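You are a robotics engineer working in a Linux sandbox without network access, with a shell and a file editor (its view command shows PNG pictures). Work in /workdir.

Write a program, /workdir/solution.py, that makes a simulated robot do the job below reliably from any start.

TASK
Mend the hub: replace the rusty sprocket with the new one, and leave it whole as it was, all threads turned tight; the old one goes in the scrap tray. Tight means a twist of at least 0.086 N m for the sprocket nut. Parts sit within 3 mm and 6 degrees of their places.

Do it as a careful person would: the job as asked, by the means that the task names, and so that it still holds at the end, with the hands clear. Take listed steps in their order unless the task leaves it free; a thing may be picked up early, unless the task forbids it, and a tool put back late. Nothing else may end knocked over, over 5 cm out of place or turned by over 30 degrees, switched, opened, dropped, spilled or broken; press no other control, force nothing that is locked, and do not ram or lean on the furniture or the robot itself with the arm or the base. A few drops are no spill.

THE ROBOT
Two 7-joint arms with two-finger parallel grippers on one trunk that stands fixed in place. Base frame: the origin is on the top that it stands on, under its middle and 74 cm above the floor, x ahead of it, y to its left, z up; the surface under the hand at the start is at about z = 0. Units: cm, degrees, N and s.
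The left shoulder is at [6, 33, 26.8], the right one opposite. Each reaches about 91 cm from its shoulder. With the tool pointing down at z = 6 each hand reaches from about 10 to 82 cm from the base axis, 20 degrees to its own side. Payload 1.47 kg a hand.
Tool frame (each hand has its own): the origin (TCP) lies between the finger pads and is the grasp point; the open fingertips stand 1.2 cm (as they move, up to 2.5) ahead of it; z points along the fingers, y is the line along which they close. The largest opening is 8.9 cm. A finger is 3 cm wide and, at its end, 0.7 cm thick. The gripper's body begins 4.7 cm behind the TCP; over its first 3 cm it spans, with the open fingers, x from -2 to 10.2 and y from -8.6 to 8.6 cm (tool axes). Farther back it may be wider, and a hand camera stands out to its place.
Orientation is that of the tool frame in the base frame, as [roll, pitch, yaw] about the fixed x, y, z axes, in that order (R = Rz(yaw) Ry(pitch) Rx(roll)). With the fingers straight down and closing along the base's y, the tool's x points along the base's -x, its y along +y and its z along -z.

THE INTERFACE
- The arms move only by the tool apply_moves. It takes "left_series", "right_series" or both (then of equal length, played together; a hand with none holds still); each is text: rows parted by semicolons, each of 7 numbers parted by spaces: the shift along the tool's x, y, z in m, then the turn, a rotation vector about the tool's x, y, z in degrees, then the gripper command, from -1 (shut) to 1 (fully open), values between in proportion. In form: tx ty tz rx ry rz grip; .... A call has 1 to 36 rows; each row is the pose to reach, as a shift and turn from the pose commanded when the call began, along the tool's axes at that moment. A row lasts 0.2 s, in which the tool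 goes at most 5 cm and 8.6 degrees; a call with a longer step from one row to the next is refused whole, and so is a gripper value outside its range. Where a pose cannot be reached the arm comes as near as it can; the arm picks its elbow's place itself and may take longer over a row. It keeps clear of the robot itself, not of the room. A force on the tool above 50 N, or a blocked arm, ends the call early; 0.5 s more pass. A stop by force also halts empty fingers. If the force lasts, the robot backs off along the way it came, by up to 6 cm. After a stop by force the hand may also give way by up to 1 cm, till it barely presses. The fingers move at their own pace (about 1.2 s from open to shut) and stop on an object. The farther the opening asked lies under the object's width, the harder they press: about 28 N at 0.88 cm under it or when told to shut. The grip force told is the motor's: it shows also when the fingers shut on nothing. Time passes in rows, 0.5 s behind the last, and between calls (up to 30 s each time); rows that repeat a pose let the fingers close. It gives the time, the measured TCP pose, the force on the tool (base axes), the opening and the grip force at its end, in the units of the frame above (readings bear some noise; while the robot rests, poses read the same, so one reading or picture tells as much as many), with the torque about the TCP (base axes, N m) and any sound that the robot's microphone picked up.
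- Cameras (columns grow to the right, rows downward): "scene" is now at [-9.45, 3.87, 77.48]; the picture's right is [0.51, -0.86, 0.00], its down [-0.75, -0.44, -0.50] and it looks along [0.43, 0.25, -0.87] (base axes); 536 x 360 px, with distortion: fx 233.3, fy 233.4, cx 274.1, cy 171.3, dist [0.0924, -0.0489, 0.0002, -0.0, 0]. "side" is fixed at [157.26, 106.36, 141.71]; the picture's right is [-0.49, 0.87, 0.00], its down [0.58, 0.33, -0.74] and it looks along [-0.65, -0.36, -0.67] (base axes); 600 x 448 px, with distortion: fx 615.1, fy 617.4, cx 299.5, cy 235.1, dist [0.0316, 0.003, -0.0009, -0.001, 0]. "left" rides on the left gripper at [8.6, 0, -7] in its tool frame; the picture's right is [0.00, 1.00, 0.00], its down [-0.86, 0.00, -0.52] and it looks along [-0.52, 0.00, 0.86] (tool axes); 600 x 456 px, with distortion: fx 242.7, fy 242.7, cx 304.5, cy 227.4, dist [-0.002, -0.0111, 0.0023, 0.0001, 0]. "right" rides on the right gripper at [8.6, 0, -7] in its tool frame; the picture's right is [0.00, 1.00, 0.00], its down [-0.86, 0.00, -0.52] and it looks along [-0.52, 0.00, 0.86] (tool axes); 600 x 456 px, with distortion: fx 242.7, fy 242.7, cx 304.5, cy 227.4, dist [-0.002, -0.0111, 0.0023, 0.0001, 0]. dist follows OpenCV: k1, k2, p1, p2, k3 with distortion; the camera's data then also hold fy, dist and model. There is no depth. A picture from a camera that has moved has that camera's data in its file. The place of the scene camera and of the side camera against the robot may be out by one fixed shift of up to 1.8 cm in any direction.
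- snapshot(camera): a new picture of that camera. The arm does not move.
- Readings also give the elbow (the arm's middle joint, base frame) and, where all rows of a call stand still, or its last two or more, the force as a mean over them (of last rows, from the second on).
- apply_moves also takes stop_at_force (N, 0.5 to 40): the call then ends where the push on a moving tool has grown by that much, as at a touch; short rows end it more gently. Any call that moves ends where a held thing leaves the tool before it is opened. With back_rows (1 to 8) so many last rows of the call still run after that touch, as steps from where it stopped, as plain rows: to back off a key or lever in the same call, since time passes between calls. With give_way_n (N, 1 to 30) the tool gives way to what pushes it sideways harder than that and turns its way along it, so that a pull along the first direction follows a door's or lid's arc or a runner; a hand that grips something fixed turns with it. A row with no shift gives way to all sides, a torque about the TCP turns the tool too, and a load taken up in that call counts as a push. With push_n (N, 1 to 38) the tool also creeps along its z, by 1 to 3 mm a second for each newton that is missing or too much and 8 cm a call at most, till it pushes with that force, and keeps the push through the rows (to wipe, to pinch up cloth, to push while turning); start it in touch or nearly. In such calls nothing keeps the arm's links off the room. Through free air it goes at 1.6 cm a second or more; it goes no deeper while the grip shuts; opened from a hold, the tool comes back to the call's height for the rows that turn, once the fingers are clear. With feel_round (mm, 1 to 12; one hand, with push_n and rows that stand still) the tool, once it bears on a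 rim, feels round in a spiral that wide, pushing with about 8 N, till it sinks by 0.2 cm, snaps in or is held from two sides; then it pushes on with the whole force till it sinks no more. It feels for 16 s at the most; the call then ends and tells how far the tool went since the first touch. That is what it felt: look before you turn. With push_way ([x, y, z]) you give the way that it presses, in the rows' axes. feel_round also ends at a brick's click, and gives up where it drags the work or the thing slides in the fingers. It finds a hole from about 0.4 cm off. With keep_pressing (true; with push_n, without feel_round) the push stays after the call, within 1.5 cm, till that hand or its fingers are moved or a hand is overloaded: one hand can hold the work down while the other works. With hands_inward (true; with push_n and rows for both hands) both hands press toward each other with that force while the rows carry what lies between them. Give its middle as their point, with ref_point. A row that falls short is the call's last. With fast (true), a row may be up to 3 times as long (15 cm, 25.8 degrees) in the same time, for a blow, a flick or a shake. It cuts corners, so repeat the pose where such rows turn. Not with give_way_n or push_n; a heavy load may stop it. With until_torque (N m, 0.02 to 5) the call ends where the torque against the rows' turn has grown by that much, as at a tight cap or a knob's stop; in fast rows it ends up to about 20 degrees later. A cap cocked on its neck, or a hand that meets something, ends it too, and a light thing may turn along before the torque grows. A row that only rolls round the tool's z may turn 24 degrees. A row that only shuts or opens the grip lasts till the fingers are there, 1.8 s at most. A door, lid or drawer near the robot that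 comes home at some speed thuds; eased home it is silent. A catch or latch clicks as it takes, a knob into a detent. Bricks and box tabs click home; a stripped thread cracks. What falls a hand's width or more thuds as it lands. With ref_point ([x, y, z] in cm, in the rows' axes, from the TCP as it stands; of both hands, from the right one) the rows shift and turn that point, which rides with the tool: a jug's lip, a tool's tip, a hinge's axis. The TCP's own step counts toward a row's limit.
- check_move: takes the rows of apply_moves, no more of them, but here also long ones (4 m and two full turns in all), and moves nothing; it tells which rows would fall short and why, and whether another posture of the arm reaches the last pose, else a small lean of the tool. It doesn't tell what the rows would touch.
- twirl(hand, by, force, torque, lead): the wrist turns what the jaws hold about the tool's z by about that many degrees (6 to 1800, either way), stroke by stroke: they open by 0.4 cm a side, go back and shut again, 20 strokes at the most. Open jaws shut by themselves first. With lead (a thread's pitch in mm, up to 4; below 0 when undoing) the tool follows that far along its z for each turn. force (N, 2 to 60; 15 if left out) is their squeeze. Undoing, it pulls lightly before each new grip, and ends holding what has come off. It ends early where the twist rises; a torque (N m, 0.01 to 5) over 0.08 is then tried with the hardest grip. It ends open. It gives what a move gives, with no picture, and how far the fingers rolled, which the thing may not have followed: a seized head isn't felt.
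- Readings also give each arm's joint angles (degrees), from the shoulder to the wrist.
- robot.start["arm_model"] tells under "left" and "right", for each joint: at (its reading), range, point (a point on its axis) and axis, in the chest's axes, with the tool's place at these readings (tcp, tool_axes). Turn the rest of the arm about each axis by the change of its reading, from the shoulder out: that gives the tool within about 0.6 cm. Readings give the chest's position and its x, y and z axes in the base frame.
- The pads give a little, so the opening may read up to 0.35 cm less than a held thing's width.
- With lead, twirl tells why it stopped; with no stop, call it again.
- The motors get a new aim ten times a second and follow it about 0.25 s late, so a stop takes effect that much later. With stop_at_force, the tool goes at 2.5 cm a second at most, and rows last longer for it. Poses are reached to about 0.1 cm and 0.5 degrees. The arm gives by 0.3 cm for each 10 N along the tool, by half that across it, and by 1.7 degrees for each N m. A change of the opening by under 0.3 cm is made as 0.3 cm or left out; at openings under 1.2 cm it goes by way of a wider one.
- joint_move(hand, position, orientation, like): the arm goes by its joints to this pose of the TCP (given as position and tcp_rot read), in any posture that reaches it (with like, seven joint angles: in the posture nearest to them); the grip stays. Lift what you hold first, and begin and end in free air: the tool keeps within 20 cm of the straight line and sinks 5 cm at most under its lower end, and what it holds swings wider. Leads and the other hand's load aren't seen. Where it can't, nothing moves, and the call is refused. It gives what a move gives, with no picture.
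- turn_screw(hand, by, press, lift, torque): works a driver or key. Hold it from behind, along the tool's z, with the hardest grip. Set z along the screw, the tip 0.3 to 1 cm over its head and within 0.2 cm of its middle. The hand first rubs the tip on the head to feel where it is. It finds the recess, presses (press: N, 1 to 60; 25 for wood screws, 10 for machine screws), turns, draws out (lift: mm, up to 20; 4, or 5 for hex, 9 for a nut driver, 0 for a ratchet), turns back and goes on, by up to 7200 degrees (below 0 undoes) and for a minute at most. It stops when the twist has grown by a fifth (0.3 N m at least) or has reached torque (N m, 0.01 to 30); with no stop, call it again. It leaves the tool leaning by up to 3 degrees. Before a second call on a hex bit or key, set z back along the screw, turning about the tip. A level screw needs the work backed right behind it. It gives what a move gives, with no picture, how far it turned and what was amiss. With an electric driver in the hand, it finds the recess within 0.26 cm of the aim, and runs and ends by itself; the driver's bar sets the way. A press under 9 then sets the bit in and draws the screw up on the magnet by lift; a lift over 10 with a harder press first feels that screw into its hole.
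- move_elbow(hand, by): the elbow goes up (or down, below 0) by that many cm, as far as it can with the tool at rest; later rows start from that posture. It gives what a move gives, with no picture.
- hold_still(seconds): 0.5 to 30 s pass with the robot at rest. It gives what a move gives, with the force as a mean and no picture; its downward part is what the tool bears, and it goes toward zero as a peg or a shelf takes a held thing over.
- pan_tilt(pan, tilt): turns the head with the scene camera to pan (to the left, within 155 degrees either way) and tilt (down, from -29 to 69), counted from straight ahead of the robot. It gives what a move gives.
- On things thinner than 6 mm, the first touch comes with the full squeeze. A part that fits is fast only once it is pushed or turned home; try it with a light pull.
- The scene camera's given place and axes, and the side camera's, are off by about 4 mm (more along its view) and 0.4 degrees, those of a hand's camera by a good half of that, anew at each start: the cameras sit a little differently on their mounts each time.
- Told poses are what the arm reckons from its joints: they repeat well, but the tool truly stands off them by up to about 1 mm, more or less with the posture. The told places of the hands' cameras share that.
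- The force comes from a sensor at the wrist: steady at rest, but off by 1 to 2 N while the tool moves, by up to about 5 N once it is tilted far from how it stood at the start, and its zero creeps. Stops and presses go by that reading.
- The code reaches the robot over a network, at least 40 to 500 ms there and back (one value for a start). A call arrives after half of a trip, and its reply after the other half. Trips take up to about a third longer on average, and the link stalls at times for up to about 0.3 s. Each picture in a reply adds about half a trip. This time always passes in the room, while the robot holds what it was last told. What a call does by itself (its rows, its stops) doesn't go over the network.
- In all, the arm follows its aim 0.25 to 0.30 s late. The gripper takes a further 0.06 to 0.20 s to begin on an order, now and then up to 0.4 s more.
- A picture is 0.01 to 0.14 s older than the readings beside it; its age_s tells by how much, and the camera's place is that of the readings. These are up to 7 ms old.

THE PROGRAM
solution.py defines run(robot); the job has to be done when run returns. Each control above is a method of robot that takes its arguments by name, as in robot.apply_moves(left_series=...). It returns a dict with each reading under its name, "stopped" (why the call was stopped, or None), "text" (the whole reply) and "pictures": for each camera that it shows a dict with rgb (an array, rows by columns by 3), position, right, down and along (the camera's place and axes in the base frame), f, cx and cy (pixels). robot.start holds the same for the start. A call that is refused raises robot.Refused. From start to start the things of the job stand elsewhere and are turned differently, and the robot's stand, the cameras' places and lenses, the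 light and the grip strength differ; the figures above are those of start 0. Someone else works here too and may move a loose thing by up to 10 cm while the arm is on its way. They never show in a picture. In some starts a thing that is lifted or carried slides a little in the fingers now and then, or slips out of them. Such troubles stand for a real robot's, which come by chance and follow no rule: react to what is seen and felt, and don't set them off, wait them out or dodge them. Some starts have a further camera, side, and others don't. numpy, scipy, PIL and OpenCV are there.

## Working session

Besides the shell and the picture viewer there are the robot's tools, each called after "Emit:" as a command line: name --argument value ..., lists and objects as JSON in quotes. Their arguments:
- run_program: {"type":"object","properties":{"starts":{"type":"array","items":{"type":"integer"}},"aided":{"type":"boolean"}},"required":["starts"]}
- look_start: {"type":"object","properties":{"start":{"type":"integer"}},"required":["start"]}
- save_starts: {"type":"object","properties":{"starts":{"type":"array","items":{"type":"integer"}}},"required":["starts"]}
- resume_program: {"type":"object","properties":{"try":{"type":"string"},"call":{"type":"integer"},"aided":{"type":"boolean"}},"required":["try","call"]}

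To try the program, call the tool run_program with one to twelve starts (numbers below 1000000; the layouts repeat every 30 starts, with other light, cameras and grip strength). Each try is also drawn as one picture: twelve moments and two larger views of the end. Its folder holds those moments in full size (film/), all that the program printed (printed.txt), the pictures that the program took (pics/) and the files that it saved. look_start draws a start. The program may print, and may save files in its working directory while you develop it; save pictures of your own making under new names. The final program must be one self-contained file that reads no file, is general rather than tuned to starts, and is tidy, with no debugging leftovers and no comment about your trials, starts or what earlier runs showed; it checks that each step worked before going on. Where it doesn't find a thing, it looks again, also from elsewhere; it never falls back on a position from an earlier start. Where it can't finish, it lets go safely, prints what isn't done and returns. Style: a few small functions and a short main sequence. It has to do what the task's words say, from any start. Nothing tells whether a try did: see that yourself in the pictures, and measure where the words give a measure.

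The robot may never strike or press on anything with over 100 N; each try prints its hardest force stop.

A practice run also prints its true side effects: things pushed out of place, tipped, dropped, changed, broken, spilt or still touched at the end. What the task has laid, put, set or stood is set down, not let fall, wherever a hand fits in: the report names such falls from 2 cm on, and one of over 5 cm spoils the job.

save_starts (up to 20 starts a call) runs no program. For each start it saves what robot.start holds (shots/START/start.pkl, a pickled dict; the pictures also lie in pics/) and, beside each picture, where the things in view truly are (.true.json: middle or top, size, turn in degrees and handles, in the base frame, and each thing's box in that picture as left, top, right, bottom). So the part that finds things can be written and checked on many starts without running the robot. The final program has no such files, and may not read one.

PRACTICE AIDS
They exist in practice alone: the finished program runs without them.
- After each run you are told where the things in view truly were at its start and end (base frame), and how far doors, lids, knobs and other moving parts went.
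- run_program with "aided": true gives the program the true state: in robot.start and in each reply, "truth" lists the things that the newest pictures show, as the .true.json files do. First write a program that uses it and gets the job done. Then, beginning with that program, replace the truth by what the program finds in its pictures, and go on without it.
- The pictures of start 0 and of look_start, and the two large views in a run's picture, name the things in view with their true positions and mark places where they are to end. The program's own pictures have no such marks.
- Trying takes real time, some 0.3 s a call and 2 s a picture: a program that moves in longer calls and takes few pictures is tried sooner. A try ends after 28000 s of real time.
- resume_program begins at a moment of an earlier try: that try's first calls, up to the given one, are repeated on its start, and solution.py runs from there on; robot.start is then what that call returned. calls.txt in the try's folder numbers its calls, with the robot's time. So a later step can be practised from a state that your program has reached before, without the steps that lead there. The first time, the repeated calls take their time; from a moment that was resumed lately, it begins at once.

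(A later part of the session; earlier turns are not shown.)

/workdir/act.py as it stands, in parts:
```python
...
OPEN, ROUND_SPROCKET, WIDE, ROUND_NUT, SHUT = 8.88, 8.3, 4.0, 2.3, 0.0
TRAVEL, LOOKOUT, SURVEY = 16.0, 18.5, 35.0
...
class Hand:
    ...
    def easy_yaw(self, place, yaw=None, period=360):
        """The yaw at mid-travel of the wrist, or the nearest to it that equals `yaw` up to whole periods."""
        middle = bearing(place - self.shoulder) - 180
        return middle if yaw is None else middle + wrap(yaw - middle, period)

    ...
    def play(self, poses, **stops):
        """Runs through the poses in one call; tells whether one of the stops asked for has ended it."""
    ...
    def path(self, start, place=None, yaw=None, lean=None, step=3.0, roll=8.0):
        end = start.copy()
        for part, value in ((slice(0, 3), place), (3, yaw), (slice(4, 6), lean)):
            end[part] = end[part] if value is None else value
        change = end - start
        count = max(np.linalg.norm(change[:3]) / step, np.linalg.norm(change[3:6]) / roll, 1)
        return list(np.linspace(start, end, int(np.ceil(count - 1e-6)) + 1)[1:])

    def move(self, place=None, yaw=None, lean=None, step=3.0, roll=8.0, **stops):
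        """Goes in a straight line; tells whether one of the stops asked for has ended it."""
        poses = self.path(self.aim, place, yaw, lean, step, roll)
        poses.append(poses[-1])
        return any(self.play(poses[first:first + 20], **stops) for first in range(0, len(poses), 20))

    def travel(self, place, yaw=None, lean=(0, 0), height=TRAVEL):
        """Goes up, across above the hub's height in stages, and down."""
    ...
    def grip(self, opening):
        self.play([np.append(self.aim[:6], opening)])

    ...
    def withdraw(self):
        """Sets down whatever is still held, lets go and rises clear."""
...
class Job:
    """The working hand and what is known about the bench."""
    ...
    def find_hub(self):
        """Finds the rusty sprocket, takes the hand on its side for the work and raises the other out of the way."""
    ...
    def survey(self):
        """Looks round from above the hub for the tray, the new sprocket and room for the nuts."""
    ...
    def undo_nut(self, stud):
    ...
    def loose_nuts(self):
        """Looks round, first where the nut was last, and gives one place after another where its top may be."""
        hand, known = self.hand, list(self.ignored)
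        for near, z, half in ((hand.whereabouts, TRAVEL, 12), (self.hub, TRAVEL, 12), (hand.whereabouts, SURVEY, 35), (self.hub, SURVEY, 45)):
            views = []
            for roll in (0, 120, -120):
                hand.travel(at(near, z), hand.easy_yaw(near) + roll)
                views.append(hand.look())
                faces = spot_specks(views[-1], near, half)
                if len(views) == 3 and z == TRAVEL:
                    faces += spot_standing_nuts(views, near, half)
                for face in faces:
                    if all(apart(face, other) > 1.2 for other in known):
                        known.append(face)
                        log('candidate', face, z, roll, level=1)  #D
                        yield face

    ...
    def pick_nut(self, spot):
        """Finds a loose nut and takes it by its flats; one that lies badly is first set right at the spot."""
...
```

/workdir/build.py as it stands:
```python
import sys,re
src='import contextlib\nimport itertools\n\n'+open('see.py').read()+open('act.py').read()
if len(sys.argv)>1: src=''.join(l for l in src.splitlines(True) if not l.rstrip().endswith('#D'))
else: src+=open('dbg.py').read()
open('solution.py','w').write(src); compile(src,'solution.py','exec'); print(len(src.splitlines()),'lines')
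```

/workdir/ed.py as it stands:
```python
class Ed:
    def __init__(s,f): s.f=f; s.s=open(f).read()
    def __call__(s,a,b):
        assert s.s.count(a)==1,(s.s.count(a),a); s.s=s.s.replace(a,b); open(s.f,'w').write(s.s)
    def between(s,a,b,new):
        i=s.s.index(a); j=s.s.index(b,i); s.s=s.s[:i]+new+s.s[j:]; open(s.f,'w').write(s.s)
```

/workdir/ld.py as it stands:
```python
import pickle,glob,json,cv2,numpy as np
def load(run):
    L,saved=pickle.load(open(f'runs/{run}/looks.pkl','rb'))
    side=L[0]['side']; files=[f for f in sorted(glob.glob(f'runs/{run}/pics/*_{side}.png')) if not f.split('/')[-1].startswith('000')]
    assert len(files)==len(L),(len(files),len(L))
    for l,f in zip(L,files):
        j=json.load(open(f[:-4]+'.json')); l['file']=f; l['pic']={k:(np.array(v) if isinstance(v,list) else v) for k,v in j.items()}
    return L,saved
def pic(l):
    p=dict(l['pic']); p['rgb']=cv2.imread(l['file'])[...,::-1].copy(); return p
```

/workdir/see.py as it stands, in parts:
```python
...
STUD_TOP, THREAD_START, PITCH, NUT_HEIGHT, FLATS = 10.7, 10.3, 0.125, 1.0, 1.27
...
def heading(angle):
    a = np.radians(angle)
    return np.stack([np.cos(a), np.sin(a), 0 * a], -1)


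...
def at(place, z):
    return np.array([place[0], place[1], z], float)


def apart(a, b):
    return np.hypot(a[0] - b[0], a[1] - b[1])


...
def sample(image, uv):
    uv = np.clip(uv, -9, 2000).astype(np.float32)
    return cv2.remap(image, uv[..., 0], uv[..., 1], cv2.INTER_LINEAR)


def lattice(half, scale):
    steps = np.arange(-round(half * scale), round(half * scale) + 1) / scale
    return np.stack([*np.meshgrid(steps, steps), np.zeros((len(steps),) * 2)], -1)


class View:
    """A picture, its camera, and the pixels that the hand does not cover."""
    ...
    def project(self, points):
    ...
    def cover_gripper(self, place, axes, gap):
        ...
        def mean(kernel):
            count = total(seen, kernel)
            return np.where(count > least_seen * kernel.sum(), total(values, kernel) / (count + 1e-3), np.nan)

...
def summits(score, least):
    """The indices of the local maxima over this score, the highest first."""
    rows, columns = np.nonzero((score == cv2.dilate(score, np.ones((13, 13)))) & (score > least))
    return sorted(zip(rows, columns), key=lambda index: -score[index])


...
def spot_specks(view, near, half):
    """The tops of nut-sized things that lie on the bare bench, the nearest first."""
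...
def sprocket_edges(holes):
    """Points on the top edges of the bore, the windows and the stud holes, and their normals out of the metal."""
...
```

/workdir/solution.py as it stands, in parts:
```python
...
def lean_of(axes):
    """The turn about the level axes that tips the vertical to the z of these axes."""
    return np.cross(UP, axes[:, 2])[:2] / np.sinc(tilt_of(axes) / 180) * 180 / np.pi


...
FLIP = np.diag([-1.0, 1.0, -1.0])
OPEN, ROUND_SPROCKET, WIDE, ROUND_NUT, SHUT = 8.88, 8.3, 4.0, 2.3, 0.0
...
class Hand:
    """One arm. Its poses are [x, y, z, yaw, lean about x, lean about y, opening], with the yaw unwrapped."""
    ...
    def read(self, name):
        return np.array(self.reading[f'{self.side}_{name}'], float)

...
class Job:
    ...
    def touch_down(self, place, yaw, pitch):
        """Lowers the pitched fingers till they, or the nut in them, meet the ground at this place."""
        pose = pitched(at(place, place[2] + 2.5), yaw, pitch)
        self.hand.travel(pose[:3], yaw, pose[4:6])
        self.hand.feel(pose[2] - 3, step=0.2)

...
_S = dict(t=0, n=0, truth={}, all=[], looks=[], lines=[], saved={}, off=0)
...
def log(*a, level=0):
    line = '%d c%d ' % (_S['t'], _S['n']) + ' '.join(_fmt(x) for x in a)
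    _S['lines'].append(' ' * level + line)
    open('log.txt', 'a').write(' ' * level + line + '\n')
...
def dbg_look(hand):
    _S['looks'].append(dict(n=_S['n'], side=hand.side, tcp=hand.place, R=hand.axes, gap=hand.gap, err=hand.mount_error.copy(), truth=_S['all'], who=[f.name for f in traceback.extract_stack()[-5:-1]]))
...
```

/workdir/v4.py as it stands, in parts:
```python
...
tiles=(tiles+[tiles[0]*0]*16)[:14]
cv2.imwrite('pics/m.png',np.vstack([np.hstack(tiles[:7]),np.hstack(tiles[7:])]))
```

```bash
cd /workdir && cat > t9.py <<'EOF'
from ld import *
import see,sys
from see import *
rows=[];fp=0;nv=0
for s in (0,2,5,6,22,11,13,27):
    try: L,_=load(f'017_start{s}')
    except Exception as e: print(s,'x',str(e)[:50]); continue
    for l in L:
        if l['tcp'][2]<15 or l['gap']<2: continue
        nuts=[t for t in l['truth'] if t['name']=='sprocket nut']
        odd=[t for t in nuts if t['centre'][2]<1 and t['tilt']>30]
        if not odd and l['tcp'][2]<30: continue
        p=pic(l); v=View(p,l['err']); v.cover_gripper(l['tcp'],l['R'],l['gap'])
        half=12 if l['tcp'][2]<30 else 40
        sp=spot_specks(v,l['tcp'],half); nv+=1
        f=[q for q in sp if all(apart(q,t['centre'])>1.2 for t in nuts)]
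        if f: print('FP',s,l['n'],l['tcp'].round(),np.round(f,1).tolist()[:3],len(f))
        for t in odd:
            c=np.array(t['centre']); u=v.project(c[None]+1.8*heading(np.arange(0,360,30)))
            if apart(c,l['tcp'])<half and sample(v.clear,u[None]).mean()>0.9:
                d=min([apart(q,c) for q in sp]+[9]); rows.append((s,l['n'],t['tilt'],round(apart(c,l['tcp'])),round(d,2)))
print(nv,rows)
EOF
python t9.py
```

```text
FP 0 7 [31. 33. 35.] [[8.4, 10.2, 1.0], [14.8, 3.4, 1.0]] 2
FP 0 15 [31. 33. 35.] [[7.6, 10.6, 1.0], [14.0, 4.0, 1.0]] 2
FP 0 136 [32. 21. 16.] [[20.5, 21.9, 1.0]] 1
FP 0 143 [32. 21. 16.] [[26.7, 15.7, 1.0]] 1
FP 0 162 [32. 21. 16.] [[20.6, 22.3, 1.0]] 1
FP 0 169 [32. 21. 16.] [[26.6, 15.7, 1.0]] 1
FP 0 182 [22. 13. 16.] [[14.3, 4.0, 1.0]] 1
FP 2 10 [ 30. -33.  35.] [[52.4, -30.2, 1.0]] 1
FP 2 14 [ 30. -33.  35.] [[44.6, -47.8, 1.0], [53.8, -47.2, 1.0]] 2
FP 2 18 [ 30. -33.  35.] [[54.0, -47.2, 1.0]] 1
FP 2 92 [ 33. -45.  16.] [[44.8, -47.3, 1.0]] 1
FP 2 96 [ 33. -45.  16.] [[44.6, -46.9, 1.0]] 1
FP 2 101 [ 33. -45.  16.] [[44.6, -47.9, 1.0]] 1
FP 2 123 [ 33. -45.  16.] [[44.6, -46.9, 1.0]] 1
FP 2 148 [ 45. -36.  16.] [[47.7, -35.1, 1.0], [52.1, -29.9, 1.0], [44.3, -47.5, 1.0]] 3
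FP 2 184 [ 36. -46.  16.] [[44.8, -47.8, 1.0], [48.8, -35.4, 1.0]] 2
FP 2 191 [ 36. -46.  16.] [[44.8, -47.1, 1.0], [48.8, -41.5, 1.0]] 2
FP 2 200 [ 36. -46.  16.] [[44.8, -47.1, 1.0], [48.8, -41.5, 1.0]] 2
FP 2 207 [ 49. -42.  16.] [[53.3, -46.9, 1.0], [43.9, -47.7, 1.0], [51.9, -30.1, 1.0]] 3
FP 2 294 [ 42. -33.  16.] [[52.1, -30.3, 1.0]] 1
FP 5 9 [19. 15. 35.] [[4.2, -1.7, 1.0], [29.2, -15.5, 1.0]] 2
FP 5 12 [19. 15. 35.] [[3.5, -2.3, 1.0], [29.3, -15.5, 1.0], [21.3, -19.3, 1.0]] 3
FP 5 16 [19. 15. 35.] [[22.5, -0.7, 1.0], [3.7, 3.1, 1.0], [-3.3, 32.9, 1.0]] 3
FP 5 20 [19. 15. 35.] [[14.0, -4.1, 1.0], [29.4, -15.7, 1.0], [21.4, -19.7, 1.0]] 3
FP 5 242 [22. 10. 16.] [[22.1, -0.9, 1.0]] 1
FP 5 246 [22. 10. 16.] [[21.9, -0.8, 1.0]] 1
FP 5 266 [22. 10. 16.] [[22.3, -0.9, 1.0]] 1
FP 5 285 [15.  9. 16.] [[22.6, -0.8, 1.0], [4.0, 0.8, 1.0]] 2
FP 6 9 [ 40. -23.  35.] [[17.5, 1.9, 1.0], [21.1, 10.3, 1.0], [0.9, 5.3, 1.0]] 3
FP 6 12 [ 40. -23.  35.] [[17.7, 1.9, 1.0]] 1
FP 6 16 [ 40. -23.  35.] [[33.1, -4.5, 1.0], [17.9, 2.3, 1.0]] 2
FP 22 8 [39. 23. 35.] [[50.9, 44.1, 1.0], [69.3, 50.3, 1.0], [1.1, -5.9, 1.0]] 4
FP 22 15 [39. 23. 35.] [[68.7, 50.8, 1.0], [62.1, 57.2, 1.0]] 2
FP 22 113 [49. 30. 16.] [[40.0, 35.8, 1.0]] 1
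FP 22 117 [49. 30. 16.] [[57.0, 38.2, 1.0]] 1
FP 22 133 [49. 30. 16.] [[57.0, 38.2, 1.0]] 1
FP 22 148 [58. 40. 16.] [[56.6, 37.5, 1.0], [56.2, 44.5, 1.0], [61.0, 50.1, 1.0]] 4
FP 22 189 [40. 18. 16.] [[40.3, 5.7, 1.0]] 1
FP 22 194 [40. 18. 16.] [[40.7, 5.7, 1.0]] 1
FP 22 238 [44. 31. 16.] [[56.6, 38.2, 1.0]] 1
FP 22 242 [44. 31. 16.] [[56.2, 38.2, 1.0]] 1
FP 22 262 [44. 31. 16.] [[56.2, 38.2, 1.0]] 1
FP 22 284 [44. 29. 16.] [[56.4, 38.4, 1.0]] 1
FP 22 318 [46. 47. 16.] [[50.6, 44.1, 1.0]] 1
FP 22 324 [46. 47. 16.] [[50.4, 43.5, 1.0], [54.4, 51.9, 1.0], [57.0, 37.3, 1.0]] 3
FP 22 360 [57. 25. 16.] [[56.8, 37.4, 1.0]] 1
FP 11 5 [30. 33. 35.] [[8.4, 6.0, 1.0], [2.0, 12.4, 1.0]] 2
FP 11 13 [30. 33. 35.] [[9.5, 6.2, 1.0], [2.9, 12.6, 1.0]] 2
FP 13 7 [30. 32. 35.] [[17.7, 6.2, 1.0], [9.7, 10.4, 1.0]] 2
FP 13 11 [30. 32. 35.] [[17.3, 7.0, 1.0], [9.3, 11.0, 1.0]] 2
FP 13 15 [30. 32. 35.] [[18.1, 7.4, 1.0], [10.1, 11.6, 1.0]] 2
FP 27 7 [30. 33. 35.] [[1.5, 13.9, 1.0], [7.3, 6.9, 1.0]] 2
FP 27 14 [30. 33. 35.] [[7.1, 7.0, 1.0], [1.3, 13.8, 1.0]] 2
147 [(0, 70, 105, 8, np.float64(0.21)), (0, 74, 105, 8, np.float64(0.22)), (0, 80, 105, 7, np.float64(0.24)), (0, 85, 105, 0, np.float64(0.2)), (0, 257, 180, 0, np.float64(0.24)), (0, 319, 180, 7, np.float64(0.13)), (0, 324, 180, 7, np.float64(0.18)), (5, 414, 106, 3, np.float64(0.22)), (5, 418, 106, 3, np.float64(0.2)), (5, 423, 106, 3, np.float64(0.23)), (5, 428, 106, 0, np.float64(0.23)), (22, 148, 105, 11, np.float64(0.17)), (22, 342, 105, 9, np.float64(0.24)), (22, 347, 105, 9, np.float64(0.19)), (22, 354, 105, 9, np.float64(0.15)), (22, 360, 105, 9, np.float64(0.27)), (22, 360, 105, 0, np.float64(0.19)), (11, 106, 180, 5, np.float64(0.13)), (11, 110, 180, 5, np.float64(0.13)), (11, 221, 180, 0, np.float64(0.14)), (11, 258, 180, 9,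 np.float64(0.38)), (11, 264, 180, 9, np.float64(0.29)), (11, 282, 180, 6, np.float64(0.23)), (11, 287, 180, 6, np.float64(0.2)), (11, 290, 180, 6, np.float64(0.38)), (11, 296, 180, 6, np.float64(0.45)), (11, 304, 180, 6, np.float64(0.22)), (11, 308, 180, 6, np.float64(0.21)), (11, 314, 180, 6, np.float64(0.36)), (11, 357, 105, 4, np.float64(0.2)), (11, 357, 180, 10, np.float64(0.12)), (11, 357, 105, 5, np.float64(0.13)), (11, 362, 105, 4, np.float64(0.2)), (11, 362, 180, 10, np.float64(0.22)), (11, 362, 105, 5, np.float64(0.15)), (11, 369, 105, 4, np.float64(0.15)), (11, 369, 180, 10, np.float64(0.17)), (11, 369, 105, 5, np.float64(0.14)), (11, 375, 105, 0, np.float64(0.18)), (11, 375, 180, 7, np.float64(0.21)), (11, 375, 105, 8, np.float64(0.15))]
```

```bash
cd /workdir && cat > v5.py <<'EOF'
from ld import *
from see import *
cases=[(0,7,(8.4,10.2)),(0,136,(20.5,21.9)),(0,143,(26.7,15.7)),(2,10,(52.4,-30.2)),(2,92,(44.8,-47.3)),(2,148,(47.7,-35.1)),(2,191,(48.8,-41.5)),(5,9,(4.2,-1.7)),(5,242,(22.1,-.9)),(6,9,(17.5,1.9)),(22,113,(40,35.8)),(22,117,(57,38.2)),(22,189,(40.3,5.7)),(22,148,(61,50.1))]
tiles=[];C={}
for s,n,q in cases:
    if s not in C: C[s]=load(f'017_start{s}')[0]
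    l=[l for l in C[s] if l['n']==n][0]; v=View(pic(l),l['err'])
    pts=at(q,0.5)+lattice(5,18); uv=v.project(pts)
    im=sample(cv2.imread(l['file']),uv); b=(sample(v.bench,uv)*255).astype(np.uint8)[...,None].repeat(3,2)
    cv2.putText(im,f'{s} {n}',(2,14),0,0.5,(0,255,255)); tiles.append(np.vstack([im,b]))
cv2.imwrite('pics/m.png',np.vstack([np.hstack(tiles[:7]),np.hstack(tiles[7:])]))
EOF
python v5.py
```

```text
(no output)
```

View /workdir/pics/m.png

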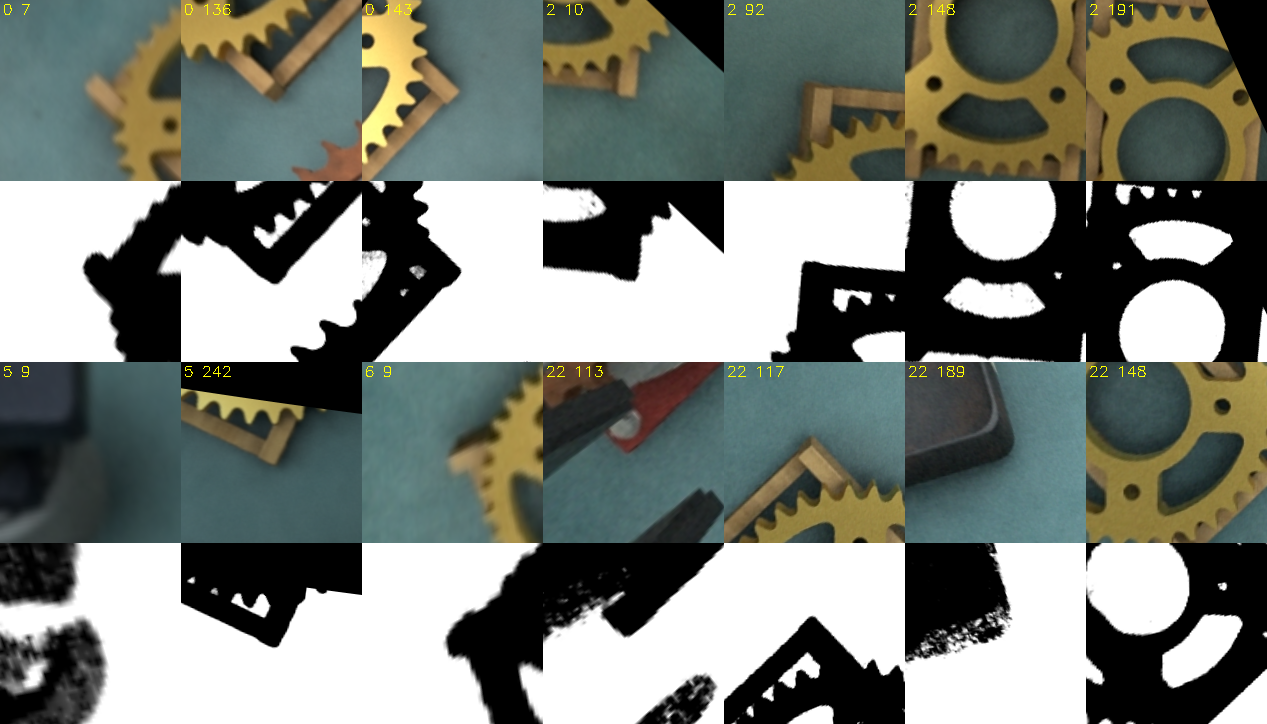

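```bash
cd /workdir && cat > /tmp/e2.py <<'EOF'
from ed import Ed
rep=Ed('see.py')
rep.between("def spot_specks(","def sprocket_edges(",'''def spot_specks(view, near, half):
    """The tops of grey, nut-sized things that lie on the bare bench, the nearest first."""
    def share(image, area):
        return cv2.filter2D(sample(np.float32(image), view.project(points)), -1, np.float32(area) / area.sum())

    points, r = at(near, 0.5) + lattice(half + 2, 5), np.linalg.norm(lattice(2.2, 5), axis=-1)
    disc, ring = r < 0.9, abs(r - 1.8) < 0.4
    alone = (share(view.bench * view.clear, ring) > 0.82) & (share(view.warm > 0.1 * view.light, r < 1.3) < 0.08)
    score = share(view.bench, ring) - share(view.bench, disc)
    specks = [at(points[index], NUT_HEIGHT) for index in summits(score * alone * share(view.clear, disc), 0.2)]
    return sorted(specks, key=lambda speck: apart(speck, near))


''')
EOF
python /tmp/e2.py; sed -i 's/print(nv,rows)/print(nv,len(rows),[r for r in rows if r[-1]>0.45])/' t9.py; python t9.py
cat > t10.py <<'EOF'
from ld import *
from see import *
import os
miss=0;n=0;fp=0
for d in sorted(glob.glob('runs/016_*')):
    L,_=load(d[5:])
    for l in L:
        if not ('find_nut' in l['who'] or 'survey' in l['who'][-2:]): continue
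        nuts=[t for t in l['truth'] if t['name']=='sprocket nut' and t['centre'][2]<1]
        v=View(pic(l),l['err']); v.cover_gripper(l['tcp'],l['R'],l['gap'])
        half=12 if l['tcp'][2]<30 else 40
        sp=spot_specks(v,l['tcp'],half)
        f=[q for q in sp if all(apart(q,t['centre'])>1.2 for t in nuts)]
        if f: print('FP',d[5:],l['n'],l['tcp'].round(),np.round(f,1).tolist()[:3],len(f))
        for t in nuts:
            c=np.array(t['centre']); u=v.project(c[None]+1.8*heading(np.arange(0,360,30)))
            if apart(c,l['tcp'])<half and sample(v.clear,u[None]).mean()>0.9:
                n+=1; e=min([apart(q,c) for q in sp]+[9])
                if e>0.5: print('miss',d[5:],l['n'],c,round(apart(c,l['tcp'])),e)
print(n)
EOF
python t10.py
```

```text
FP 0 7 [31. 33. 35.] [[2.4, -9.0, 1.0]] 1
FP 2 7 [ 30. -33.  35.] [[-1.3, 9.0, 1.0]] 1
FP 2 92 [ 33. -45.  16.] [[19.2, -58.9, 1.0]] 1
FP 2 96 [ 33. -45.  16.] [[19.2, -58.9, 1.0]] 1
FP 2 123 [ 33. -45.  16.] [[19.2, -58.9, 1.0]] 1
FP 5 20 [19. 15. 35.] [[8.4, -27.3, 1.0], [3.0, -27.3, 1.0]] 2
FP 5 285 [15.  9. 16.] [[3.8, 2.6, 1.0], [0.8, 4.0, 1.0], [3.8, -2.2, 1.0]] 4
FP 5 414 [35.  7. 16.] [[49.4, 6.6, 1.0]] 1
FP 5 418 [36.  7. 16.] [[49.5, 7.0, 1.0]] 1
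FP 5 423 [35.  7. 16.] [[49.5, 7.0, 1.0]] 1
FP 5 428 [36. 10. 16.] [[50.5, 11.6, 1.0]] 1
147 41 []
FP 016_start15 425 [27.  1. 16.] [[40.7, -1.7, 1.0]] 1
FP 016_start17 402 [39. 15. 16.] [[38.0, 29.2, 1.0], [36.0, 29.2, 1.0]] 2
FP 016_start2 310 [ 44. -56.  16.] [[30.5, -69.9, 1.0]] 1
FP 016_start4 5 [ 31. -32.  35.] [[-0.2, 9.7, 1.0]] 1
FP 016_start4 357 [ 57. -40.  16.] [[68.5, -25.8, 1.0]] 1
FP 016_start5 11 [19. 15. 35.] [[8.7, -27.3, 1.0]] 1
FP 016_start5 267 [40. 19. 16.] [[53.5, 25.0, 1.0]] 1
FP 016_start5 314 [39. 14. 16.] [[52.6, 21.1, 1.0]] 1
FP 016_start5 359 [35. -2. 16.] [[48.6, 3.4, 1.0], [21.0, -16.0, 1.0], [20.8, -16.0, 1.0]] 4
76
```

```bash
cd /workdir && cat > /tmp/e3.py <<'EOF'
from ed import Ed
rep=Ed('see.py')
rep("-1, np.float32(area) / area.sum())","-1, np.float32(area) / area.sum(), borderType=cv2.BORDER_CONSTANT)")
rep=Ed('act.py')
rep("if all(apart(face, other) > 1.2 for other in known):","if np.hypot(*face[:2]) > 11 and all(apart(face, other) > 1.2 for other in known):")
EOF
python /tmp/e3.py; python t10.py; cat > ex12.py <<'EOF'


def nuts_now(hand):
    out = {}
    for cam in (hand.side, 'scene'):
        r = hand.robot.snapshot(camera=cam)
        if cam == hand.side: dbg_look(hand)
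        for t in r.get('truth', []):
            if t['name'] == 'sprocket nut': out[str(t['centre'])] = t
    return list(out.values())

def _run(robot):
    job = Job(robot); job.find_hub(); job.survey(); hand = job.hand
    rng = np.random.default_rng(int(abs(job.new[0] * 1000 + job.tray[1] * 77)))
    job.ignored = list(job.studs); k = 0
    while _S['t'] < 1250:
        if not hand.holding:
            if k == 4: break
            job.undo_nut(job.studs[k]); job.ignored.pop(0); k += 1
        stud, spot = job.studs[rng.integers(4)], job.spots[k - 1]
        d = rng.uniform(9, 20) if rng.random() < 0.8 else rng.uniform(0, 8)
        u = (spot - at(job.hub, 0)) / apart(spot, job.hub)
        P = at(job.hub, TRAVEL) + d * u; way = rng.choice([-1, 1]); step = rng.choice([3.0, 1.0])
        try:
            hand.travel(P - way * u * 3 * step, hand.easy_yaw(P) + rng.uniform(-90, 90))
            poses = hand.path(hand.aim, P + way * u * 2 * step, hand.aim[3] + 20, step=step)
            for p in poses[2:]: p[6] = ROUND_NUT
            hand.play(poses + poses[-1:])
        except Slip: pass
        except Setback as s: log('XX', s); break
        near = hand.place; hand.grip(ROUND_NUT)
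        loose = [t for t in nuts_now(hand) if all(np.linalg.norm(np.array(t['centre'])[:2] - o[:2]) > 0.3 for o in job.ignored)]
        t = min(loose, key=lambda t: apart(t['centre'], near)) if loose else None
        info = t and (np.array(t['centre']), t['tilt'], apart(t['centre'], job.hub), apart(t['centre'], near))
        log('DROP', info)
        t0 = _S['t']; ok = False; hand.whereabouts = near
        for n in range(4):
            try: job.pick_nut(spot); ok = True; break
            except Setback as s:
                log('SETBACK', s, hand.place)
                if 'in sight' in str(s): break
        log('RESULT', ok, n, _S['t'] - t0, hand.gap)
        if not ok:
            hand.grip(ROUND_NUT); hand.move(at(hand.aim, TRAVEL))
            job.ignored += [np.array(t['centre']) for t in nuts_now(hand) if t['centre'][2] < 9.9 or min(apart(t['centre'], s) for s in job.studs) > 0.3]
    hand.withdraw()
EOF
python build.py && cat ex12.py >> solution.py
```

```text
76
1065 lines
```

Emit:
run_program --starts '[0,2,5,6]' --aided true

```text
start 0: the program ran to its end; ended at 1523 s after 691 calls; force stops 0; side effects: none; picture: runs/018_start0/film.png
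truly, at the start (base frame, cm): new sprocket middle [17.6, 13.2, 2.0], turned -136.0 degrees; sprocket nut middle [30.8, 28.3, 10.0], turned -135.0 degrees; sprocket nut middle [35.3, 32.8, 10.0], turned -135.0 degrees; sprocket nut middle [30.8, 37.3, 10.0], turned -135.0 degrees; sprocket nut middle [26.3, 32.8, 10.0], turned -135.0 degrees; rusty sprocket middle [30.8, 32.8, 9.2], turned -135.0 degrees; scrap top [47.9, 53.2, 0.4], turned -134.0 degrees; scrap tray middle [47.9, 53.2, 1.8], turned -134.0 degrees; sprocket rest middle [17.6, 13.2, 0.8], turned -136.0 degrees; leaflet middle [60.7, 9.4, 13.3], turned -129.0 degrees
truly, at the end (base frame, cm): new sprocket middle [17.6, 13.2, 2.0], turned -136.0 degrees; sprocket nut middle [36.1, 12.7, 0.7], turned 147.0 degrees; sprocket nut middle [35.3, 32.8, 10.0], turned -135.0 degrees; sprocket nut middle [26.3, 32.8, 10.0], turned -135.0 degrees; rusty sprocket middle [30.8, 32.8, 9.2], turned -135.0 degrees; scrap top [47.9, 53.2, 0.4], turned -134.0 degrees; leaflet middle [60.7, 9.4, 13.3], turned -129.0 degrees; sprocket rest middle [17.6, 13.2, 0.8], turned -136.0 degrees
t 1523 real 1381

start 2: the program ran to its end; ended at 1321 s after 715 calls; force stops 0; side effects: none; picture: runs/018_start2/film.png
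truly, at the start (base frame, cm): new sprocket middle [48.4, -38.9, 2.0], turned -85.0 degrees; sprocket nut middle [35.3, -32.8, 10.0], turned -45.0 degrees; sprocket nut middle [30.8, -28.3, 10.0], turned -45.0 degrees; sprocket nut middle [26.3, -32.8, 10.0], turned -45.0 degrees; sprocket nut middle [30.8, -37.3, 10.0], turned -45.0 degrees; rusty sprocket middle [30.8, -32.8, 9.2], turned -45.0 degrees; scrap top [21.1, -6.4, 0.4], turned -48.0 degrees; leaflet middle [58.2, -10.2, 13.3], turned -48.0 degrees; sprocket rest middle [48.4, -38.9, 0.8], turned -85.0 degrees; scrap tray middle [21.1, -6.4, 1.8], turned -48.0 degrees
truly, at the end (base frame, cm): new sprocket middle [48.5, -38.8, 2.0], turned -85.0 degrees; sprocket nut middle [35.3, -32.8, 10.0], turned -45.0 degrees; sprocket nut middle [34.1, -37.2, 9.4], turned 31.0 degrees; sprocket nut middle [44.7, -56.7, 0.5], turned -150.0 degrees; sprocket nut middle [40.7, -44.5, 0.5], turned -153.0 degrees; rusty sprocket middle [30.8, -32.8, 9.2], turned -45.0 degrees; scrap top [21.1, -6.4, 0.4], turned -48.0 degrees; sprocket rest middle [48.4, -38.9, 0.8], turned -85.0 degrees
t 1321 real 1257

start 5: the program ran to its end; ended at 1518 s after 691 calls; force stops 0; side effects: none; picture: runs/018_start5/film.png
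truly, at the start (base frame, cm): new sprocket middle [21.8, -9.8, 2.0], turned -65.0 degrees; sprocket nut middle [21.8, 11.8, 10.0], turned -90.0 degrees; sprocket nut middle [21.8, 18.2, 10.0], turned -90.0 degrees; sprocket nut middle [15.4, 18.2, 10.0], turned -90.0 degrees; sprocket nut middle [15.4, 11.8, 10.0], turned -90.0 degrees; rusty sprocket middle [18.6, 15.0, 9.2], turned -90.0 degrees; scrap top [31.7, 36.1, 0.4], turned -89.0 degrees; scrap tray middle [31.7, 36.1, 1.8], turned -89.0 degrees; leaflet middle [58.4, 4.9, 13.3], turned -103.0 degrees; sprocket rest middle [21.8, -9.8, 0.8], turned -65.0 degrees
truly, at the end (base frame, cm): new sprocket middle [21.8, -9.8, 2.0], turned -65.0 degrees; sprocket nut middle [36.6, 5.9, 0.5], turned -88.0 degrees; sprocket nut middle [24.7, 8.8, 1.5], turned 176.0 degrees; sprocket nut middle [24.0, 15.1, 9.4], turned 15.0 degrees; sprocket nut middle [40.1, 8.0, 0.5], turned -53.0 degrees; rusty sprocket middle [18.6, 15.0, 9.2], turned -90.0 degrees; scrap top [31.7, 36.3, 0.4], turned -89.0 degrees; leaflet middle [58.4, 4.9, 13.3], turned -103.0 degrees; sprocket rest middle [21.8, -9.8, 0.8], turned -65.0 degrees
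t 1518 real 1466

start 6: the program ran to its end; ended at 1433 s after 787 calls; force stops 0; side effects: rs nut on the floor; rs nut on the floor; picture: runs/018_start6/film.png
truly, at the start (base frame, cm): new sprocket middle [27.2, 2.7, 2.0], turned 156.0 degrees; sprocket nut middle [35.4, -23.7, 10.0], turned 135.0 degrees; sprocket nut middle [39.9, -28.2, 10.0], turned 135.0 degrees; sprocket nut middle [44.4, -23.7, 10.0], turned 135.0 degrees; sprocket nut middle [39.9, -19.2, 10.0], turned 135.0 degrees; rusty sprocket middle [39.9, -23.7, 9.2], turned 135.0 degrees; scrap top [58.3, -37.6, 0.4], turned 134.0 degrees; leaflet middle [28.5, -53.9, 13.3], turned 129.0 degrees; sprocket rest middle [27.2, 2.7, 0.8], turned 156.0 degrees; scrap tray middle [58.3, -37.6, 1.8], turned 134.0 degrees
truly, at the end (base frame, cm): new sprocket middle [27.2, 2.7, 2.0], turned 156.0 degrees; sprocket nut middle [190.7, 43.2, -73.3], turned 148.0 degrees; sprocket nut middle [123.5, -34.5, -73.3], turned -44.0 degrees; sprocket nut middle [27.5, -9.7, 0.5], turned 69.0 degrees; sprocket nut middle [32.6, -17.8, 0.5], turned -84.0 degrees; rusty sprocket middle [39.9, -23.7, 9.2], turned 135.0 degrees; scrap top [58.3, -37.6, 0.4], turned 134.0 degrees; sprocket rest middle [27.2, 2.7, 0.8], turned 156.0 degrees
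t 1432 real 1473
```

```bash
cd /workdir && for s in 0 2; do echo == $s; grep -E "DROP|RESULT|SETBACK|tip|scan|taken|STOP|OFF AIM|XX" runs/018_start$s/log.txt | cut -c1-130 | awk '/scan/{printf "%s:%s ",$4,$5; next}{print}' | head -75; done
```

```text
== 0
160 c71 DROP ([57.50 29.80 0.50] 0 26.80 10.40)
 186 c84 taken 1.20 [57.50 29.87 2.81] True
188 c85 RESULT True 0 28.00 1.20
197 c92 DROP ([37.90 32.80 10.00] 0 7.03 2.21)
 269 c132 taken 1.20 [37.99 32.79 12.41] False
-80:1.35 -60:1.20  312 c150 tip 0.00 [51.12 33.25 2.77] 60.24
315 c152 SETBACK the nut had to be set right [51.11 33.20 8.07]
 342 c166 taken 1.20 [44.53 29.11 2.73] True
344 c167 RESULT True 1 146.60 1.20
353 c174 DROP ([44.30 32.90 0.50] 0 13.43 6.48)
 370 c181 taken 1.20 [44.86 33.03 2.85] False
-80:1.35 -60:1.20  412 c198 tip 1.41 [51.11 33.29 2.86] 60.24
414 c200 SETBACK the nut had to be set right [51.09 33.21 7.99]
 438 c212 taken 1.20 [50.93 32.76 2.83] True
440 c213 RESULT True 1 87.00 1.20
448 c220 DROP ([42.40 23.80 0.70] 105 14.63 13.53)
 467 c230 taken 1.80 [42.33 23.77 2.50] False
-80:0.99  509 c247 tip 1.68 [51.16 33.25 2.88] 60.24
 515 c250 tipped [50.08 31.29 2.83] [38 20 -21 138 -73 39 144.00]
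 525 c255 tip 1.65 [51.20 33.22 2.87] 60.24
 531 c258 tipped [50.09 31.22 2.84] [42 21 -25 138 -72 37 143.00]
 541 c263 tip 1.68 [51.21 33.21 2.86] 60.24
 547 c266 tipped [50.04 31.21 2.84] [46 21 -29 138 -70 36 143.00]
550 c268 SETBACK the nut had to be set right [50.04 31.30 8.02]
557 c271 OFF AIM [50.01 31.19 16.03] [50.03 31.23 16 -182.30 0 0 4.00] 170.43 [-18 -1 21 130 1 51 -1.00]
 576 c281 taken 1.68 [51.36 33.50 2.89] True
-80:1.68 -60:1.68 -40:1.65 -20:1.68 0:1.68 20:1.68 40:1.68 60:1.68 80:1.68  629 c300 tip 1.68 [51.18 33.24 2.87] 60.24
 635 c303 tipped [50.07 31.29 2.82] [29 19 -12 137 -75 42 145.00]
 645 c308 tip 1.65 [51.12 33.27 2.88] 60.24
 651 c311 tipped [50.05 31.24 2.84] [34 20 -16 138 -74 40 145.00]
 662 c316 tip 1.68 [51.15 33.25 2.85] 60.24
 668 c319 tipped [49.96 31.31 2.83] [38 20 -21 138 -73 39 144.00]
671 c321 SETBACK the nut had to be set right [49.96 31.30 8.02]
677 c324 OFF AIM [49.95 31.32 15.97] [49.96 31.32 16 -182.19 0 0 4.00] 170.30 [-20 -1 22 130 0 51 -0.00]
 695 c334 taken 1.68 [51.73 33.72 2.78] True
-80:1.65 -60:1.68 -40:1.68 -20:1.68 0:1.68 20:1.68 40:1.68 60:1.68 80:1.68  749 c353 tip 1.68 [51.18 33.19 2.89] 60.24
 755 c356 tipped [50.08 31.28 2.84] [27 19 -9 137 -76 42 145.00]
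 765 c361 tip 1.68 [51.17 33.22 2.86] 60.24
 772 c364 tipped [50.05 31.27 2.86] [31 19 -14 137 -75 41 144.00]
 782 c369 tip 1.65 [51.20 33.19 2.87] 60.24
 788 c372 tipped [50.10 31.24 2.83] [35 20 -18 137 -74 40 144.00]
791 c374 SETBACK the nut had to be set right [49.98 31.31 8.01]
797 c377 OFF AIM [49.95 31.23 16.03] [50 31.24 16 -182.29 0 0 4.00] 170.35 [-19 -1 22 130 0 51 -0.00]
 815 c387 taken 1.68 [51.44 33.63 2.84] True
-80:1.68 -60:1.68 -40:1.68 -20:1.68 0:1.68 20:1.68 40:1.68 60:1.68 80:1.65  868 c406 tip 1.68 [51.14 33.26 2.87] 60.24
 874 c409 tipped [50.03 31.23 2.83] [29 19 -12 137 -75 41 144.00]
 885 c414 tip 1.65 [51.08 33.22 2.89] 60.24
 891 c417 tipped [50 31.23 2.84] [34 20 -16 137 -74 40 144.00]
 901 c422 tip 0.99 [51.11 33.20 2.84] 60.24
904 c424 SETBACK the nut had to be set right [51.02 33.21 8.04]
904 c424 RESULT False 3 456.10 3.99
1018 c468 DROP ([34.30 22.10 0.70] 106 11.25 3.91)
 1035 c475 taken 1.77 [34.52 21.38 2.95] False
-80:0.99  1075 c492 tip 1.68 [34.44 12.79 2.86] 35.91
 1081 c495 tipped [32.12 12.82 2.83] [36 0 16 164 -112 37 159.00]
 1092 c500 tip 1.68 [34.42 12.78 2.88] 35.91
 1098 c503 tipped [32.13 12.80 2.84] [36 0 16 164 -112 37 159.00]
 1108 c508 tip 1.68 [34.40 12.78 2.87] 35.91
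 1114 c511 tipped [32.14 12.86 2.83] [35 0 16 164 -112 37 159.00]
1117 c513 SETBACK the nut had to be set right [32.08 12.74 7.98]
1121 c515 OFF AIM [32.16 12.83 16.06] [32.14 12.86 16 -217.61 0 0 4.00] 132.89 [72 -27 -34 150 -18 54 15.00]
 1140 c525 taken 1.68 [36.35 13.15 2.81] True
-80:1.68 -60:1.65 -40:1.65 -20:1.68 0:1.68 20:1.68 40:1.68 60:1.68 80:1.68  1201 c547 tip 1.68 [34.41 12.79 2.87] 35.91
 1207 c550 tipped [32.14 12.83 2.83] [30 0 22 164 -112 37 159.00]
 1217 c555 tip 1.68 [34.38 12.78 2.85] 35.91
 1223 c558 tipped [32.11 12.83 2.81] [31 -0 20 164 -112 36 158.00]
 1233 c563 tip 1.65 [34.43 12.79 2.86] 35.91
 1239 c566 tipped [32.14 12.75 2.85] [32 0 20 164 -112 37 159.00]
1242 c568 SETBACK the nut had to be set right [32.14 12.78 7.95]
1246 c570 OFF AIM [32.19 12.72 16.02] [32.14 12.76 16 -217.75 0 0 4.00] 132.64 [70 -26 -32 150 -17 53 14.00]
 1278 c584 taken 1.68 [34.79 12.56 2.76] True
-80:1.68 -60:1.68 -40:1.68 -20:1.68 0:1.68 20:1.65 40:1.65 60:1.68 80:1.68  1340 c606 tip 1.68 [34.43 12.79 2.85] 35.91
 1346 c609 tipped [32.14 12.79 2.81] [39 0 12 164 -112 36 159.00]
 1356 c614 tip 1.65 [34.40 12.80 2.87] 35.91
 1362 c617 tipped [32.10 12.77 2.82] [39 0 13 164 -112 37 159.00]
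== 2
147 c71 DROP ([38.20 -48.20 0.70] 105 17.13 11.42)
 163 c81 taken 1.00 [38 -48.30 2.50] False
-80:1.68 -60:1.80 -40:1.00  207 c100 tip 1.68 [35.22 -54.04 2.90] 5.83
 213 c103 tipped [33.22 -52.86 2.85] [-2 42 -40 174 -21 -78 21.00]
 223 c108 tip 1.36 [35.23 -54.08 2.89] 5.83
225 c110 SETBACK the nut had to be set right [35.15 -54.02 7.95]
 253 c123 taken 1.20 [33.85 -53.33 2.78] True
255 c124 RESULT True 1 108.20 1.20
262 c130 DROP ([34.30 -44.50 0.50] 0 12.25 2.48)
 277 c137 taken 1.20 [34.37 -44.93 2.87] False
-80:1.36 -60:1.20  317 c155 tip 1.40 [35.17 -54.05 2.87] 5.83
319 c157 SETBACK the nut had to be set right [35.20 -53.99 8.02]
 340 c168 taken 1.20 [34.60 -53.77 2.78] True
342 c169 RESULT True 1 80.80 1.20
349 c176 DROP ([34 -48.80 0.50] 0 16.35 1.87)
 363 c185 taken 1.20 [33.98 -48.82 2.82] True
365 c186 RESULT True 0 15.70 1.20
373 c191 DROP ([33.70 -49.20 0.50] 0 16.69 2.08)
 392 c202 taken 1.20 [33.58 -49.18 2.80] True
394 c203 RESULT True 0 20.90 1.20
404 c211 DROP ([32 -39.20 10.00] 0 6.55 7.36)
 442 c236 taken 1.20 [31.88 -39.10 12.24] False
-80:1.36 -60:1.20  484 c256 tip 1.40 [35.19 -54.07 2.87] 5.83
486 c258 SETBACK the nut had to be set right [35.19 -53.98 8.01]
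 503 c267 taken 1.20 [34.73 -53.81 2.72] True
505 c268 RESULT True 1 100.90 1.20
507 c269 STOP stopped in row 5 (right hand): the held thing left the tool; the commanded  [34.73 -53.80 15.95] [-22 -17 -14 146 -5
509 c273 DROP ([34.70 -53.80 0.50] 0 21.39 0.02)
 523 c282 taken 1.20 [34.58 -53.74 2.80] True
525 c283 RESULT True 0 16.00 1.20
532 c290 DROP ([34.40 -49 0.50] 0 16.63 2.47)
 552 c302 taken 1.20 [34.25 -49.04 2.88] True
554 c303 RESULT True 0 21.60 1.20
564 c311 DROP ([34.90 -52.30 0.50] 0 19.96 2.54)
 584 c323 taken 1.20 [34.85 -52.27 2.80] True
586 c324 RESULT True 0 22.10 1.20
593 c331 DROP ([34.10 -37.20 9.40] 85 5.54 6.71)
694 c392 SETBACK no loose nut is in sight [30.71 -32.76 35.03]
694 c392 RESULT False 0 100.50 2.33
786 c429 DROP ([38.20 -51.10 0.50] 0 19.78 1.92)
 804 c440 taken 1.20 [38.17 -51.06 2.76] True
806 c441 RESULT True 0 20.00 1.20
815 c450 DROP ([35.10 -42.20 0.50] 0 10.38 7.17)
 830 c458 taken 1.20 [35.85 -43.26 2.89] False
-80:1.32 -60:1.20  871 c477 tip 1.40 [40.25 -55.05 2.89] 2.81
873 c479 SETBACK the nut had to be set right [40.18 -55 8.04]
 892 c489 taken 1.20 [39.65 -54.66 2.83] True
894 c490 RESULT True 1 79.50 1.20
902 c497 DROP ([40.70 -44.50 0.50] 0 15.37 8.74)
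927 c510 SETBACK pick_nut the hand has touched something [40.71 -44.48 5.99] 2.33
 975 c538 taken 0.00 [45.01 -35.92 4.82] False
976 c539 SETBACK pick_nut the part is not properly between the fingers [45 -35.92 4.81] 4.00
1054 c588 SETBACK no loose nut is in sight [30.75 -32.79 35.06]
1054 c588 RESULT False 0 151.40 4.00
1147 c626 DROP ([36.30 -41.20 0.50] 0 10.08 6.65)
 1161 c633 taken 1.20 [36.98 -41.80 2.86] False
-80:1.36 -60:1.20  1203 c652 tip 1.40 [45.21 -57.03 2.85] 1.52
1205 c654 SETBACK the nut had to be set right [45.17 -57.02 8.02]
 1228 c666 taken 1.20 [44.69 -56.73 2.87] True
1230 c667 RESULT True 1 82.80 1.20
1237 c674 DROP ([36.90 -43 0.50] 0 11.93 2.23)
 1252 c681 taken 1.36 [37.16 -43.37 2.90] False
-80:1.36 -60:1.20  1293 c700 tip 1.40 [45.26 -57.02 2.88] 1.52
1296 c702 SETBACK the nut had to be set right [45.20 -57.01 8.04]
 1313 c711 taken 1.20 [44.74 -56.66 2.89] True
1315 c712 RESULT True 1 77.20 1.20
```

```bash
cd /workdir && for s in 5 6; do echo == $s; grep -E "DROP|RESULT|SETBACK pick|tip |STOP|XX" runs/018_start$s/log.txt | cut -c1-130 | awk '/ tip /{printf "tip:%s ",$4; next}/RESULT/{print $3,$4,$5,$6; next}{printf "%s | ",$0}' | cut -c1-330; done; sed -n 240,256p runs/018_start0/calls.txt
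```

```text
== 5
158 c70 DROP ([24.70 8.80 1.50] 18 8.67 0.66) | RESULT False 0 110.60
369 c167 DROP ([34.50 22.20 0.70] 106 17.46 8.30) | tip:1.68 tip:1.68 tip:1.68 tip:1.68 tip:1.63 tip:1.63 tip:1.68 tip:1.63 tip:1.63 tip:1.68 tip:1.68 tip:1.68 RESULT False 3 485.70
969 c426 DROP ([41.60 10.70 0.70] 105 23.39 6.51) | tip:1.68 1055 c462 STOP stopped in row 1 (left hand): the held thing left the tool; the commanded p [37.58 9.44 3.00] [29 17 14 132 -25 49  | RESULT True 3 110.00
1090 c485 DROP ([34.80 10.80 0.50] 0 16.72 5.67) | RESULT True 0 20.20
1118 c503 DROP ([24 15.10 9.40] 85 5.40 8.03) | RESULT False 0 111.10
1334 c603 DROP ([42.30 14.40 0.70] 106 23.70 14.49) | tip:1.68 tip:1.36 RESULT True 1 177.10
== 6
150 c73 DROP ([21.90 -6.70 0.50] 0 24.84 13.60) | RESULT True 0 20.50
177 c92 DROP ([25.40 -11.90 0.50] 0 18.77 1.23) | RESULT True 0 21.10
204 c111 DROP ([25.90 -13.10 0.50] 0 17.63 2.00) | RESULT True 0 17.80
230 c127 DROP ([30.40 -16.60 0.50] 0 11.93 2.13) | 254 c139 SETBACK pick_nut the part is not properly between the fingers [30.13 -16.33 2.80] 4.01 | tip:1.39 RESULT True 1 113.00
352 c189 DROP ([27.40 -14.30 0.50] 0 15.71 1.83) | RESULT True 0 23.50
384 c210 DROP ([26 -12.90 0.50] 0 17.67 6.49) | RESULT True 0 25.50
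420 c232 DROP ([31.40 -13.10 0.50] 0 13.67 3.57) | tip:1.39 RESULT True 1 82.30
509 c278 DROP ([32 -17.70 0.50] 0 9.99 1.37) | 520 c284 SETBACK pick_nut the hand has touched something [31.68 -17.03 10.29] 4.05 | RESULT False 0 98.90
702 c378 DROP ([40.30 -11.10 0.70] 106 12.71 0.83) | tip:1.67 tip:1.19 RESULT True 1 112.80
827 c448 DROP ([108.90 -50.80 -72.90] 97 74.09 83.06) | 866 c469 SETBACK pick_nut the part is not properly between the fingers [31.41 4.22 4.82] 4.01 | RESULT False 0 107.90
1028 c550 DROP None | tip:1.67    1112 c586 STOP stopped in row 10 (right hand): the arm was blocked (forearm on something o [17.91 -11.71 3.87] [99 -52 -126 173 | RESULT False 1 159.20
1296 c720 DROP ([23.90 -12.80 0.70] 106 19.42 7.86) | tip:1.67 tip:1.67 tip:1.67 RESULT True 1 130.20
240 491.5 s apply_moves
241 492.6 s apply_moves
242 494.4 s apply_moves
243 496.5 s apply_moves
244 498.7 s apply_moves
245 504.2 s apply_moves
246 507.3 s apply_moves
247 509.1 s apply_moves
248 510.2 s apply_moves
249 513.0 s apply_moves
250 515.2 s apply_moves
251 516.7 s apply_moves
252 517.9 s apply_moves
253 520.6 s apply_moves
254 523.8 s apply_moves
255 525.5 s apply_moves
256 526.7 s apply_moves
```

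```bash
cd /workdir && cat > ex13.py <<'EOF'


def tr(hand, label):
    r = hand.robot.snapshot(camera=hand.side); dbg_look(hand)
    t = min((t for t in r['truth'] if t['name'] == 'sprocket nut'), key=lambda t: apart(t['centre'], hand.place))
    print(label, t['centre'], t['tilt'], t['yaw'], 'gap', hand.gap, hand.place, hand.read('contact_force'))

def _run(robot):
    job = Job(robot); hand = job.hand = Hand(robot, 'left')
    spot = np.array([51.0, 32.8, 0]); yaw = hand.easy_yaw(spot) + 60
    hand.aim[4:6] = lean_of(hand.axes @ FLIP); hand.aim[3] = hand.easy_yaw(spot, hand.yaw); hand.aim[6] = WIDE
    print(hand.aim); spot = at(hand.place + hand.axes @ [0.3, 0, 2.2], 0)
    hand.move(at(hand.aim, 5)); tr(hand, 'start')
    for k in range(3):
        job.touch_down(spot, yaw, -20); tr(hand, 'down')
        hand.grip(SHUT); tr(hand, 'shut')
        hand.move(at(hand.aim, 5)); tr(hand, 'up')
        job.touch_down(spot, yaw, 45); tr(hand, 'pitched')
        hand.grip(WIDE); tr(hand, 'open'); hand.move(at(hand.aim, 5))
EOF
python build.py && cat ex13.py >> solution.py
```

```text
1065 lines
```

Emit:
resume_program --try "018_start0" --call 251 --aided true

```text
start 0: the program ran to its end; ended at 535 s after 14 calls; force stops 0; side effects: none; picture: runs/019_start0/film.png
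truly, at the start (base frame, cm): new sprocket middle [17.6, 13.2, 2.0], turned -136.0 degrees; sprocket nut middle [30.8, 28.3, 10.0], turned -135.0 degrees; sprocket nut middle [35.3, 32.8, 10.0], turned -135.0 degrees; sprocket nut middle [30.8, 37.3, 10.0], turned -135.0 degrees; sprocket nut middle [26.3, 32.8, 10.0], turned -135.0 degrees; rusty sprocket middle [30.8, 32.8, 9.2], turned -135.0 degrees; scrap top [47.9, 53.2, 0.4], turned -134.0 degrees; scrap tray middle [47.9, 53.2, 1.8], turned -134.0 degrees; sprocket rest middle [17.6, 13.2, 0.8], turned -136.0 degrees; leaflet middle [60.7, 9.4, 13.3], turned -129.0 degrees
truly, at the end (base frame, cm): 
[  50.07   31.27    2.83 -119.98   38.81  -22.57    4.  ]
start [50.9, 32.5, 0.5] 180 -176.0 gap 3.96 [49.99 31.22  4.95] [ 0.3  0.3 -0.4]
down [50.9, 32.5, 0.5] 180 -176.0 gap 3.96 [51.15 33.21  2.77] [0.2 0.4 0.5]
shut [50.8, 32.5, 0.5] 180 -176.0 gap 1.65 [51.2  33.21  2.86] [0.7 0.  2.3]
up [50.8, 32.5, 2.6] 180 -176.0 gap 1.65 [51.15 33.14  5.  ] [0.2 0.3 0. ]
pitched [51.0, 32.8, 1.2] 115 166.0 gap 1.65 [50.07 31.22  2.83] [0.  0.2 0.3]
Traceback (most recent call last):
  File "solution.py", line 1061, in run
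    try: _run(_Robot(robot))
         ~~~~^^^^^^^^^^^^^^^
  File "solution.py", line 1084, in _run
    hand.grip(WIDE); tr(hand, 'open'); hand.move(at(hand.aim, 5))
                     ~~^^^^^^^^^^^^^^
  File "solution.py", line 1070, in tr
    t = min((t for t in r['truth'] if t['name'] == 'sprocket nut'), key=lambda t: apart(t['centre'], hand.place))
ValueError: min() iterable argument is empty

t 534 real 21
```

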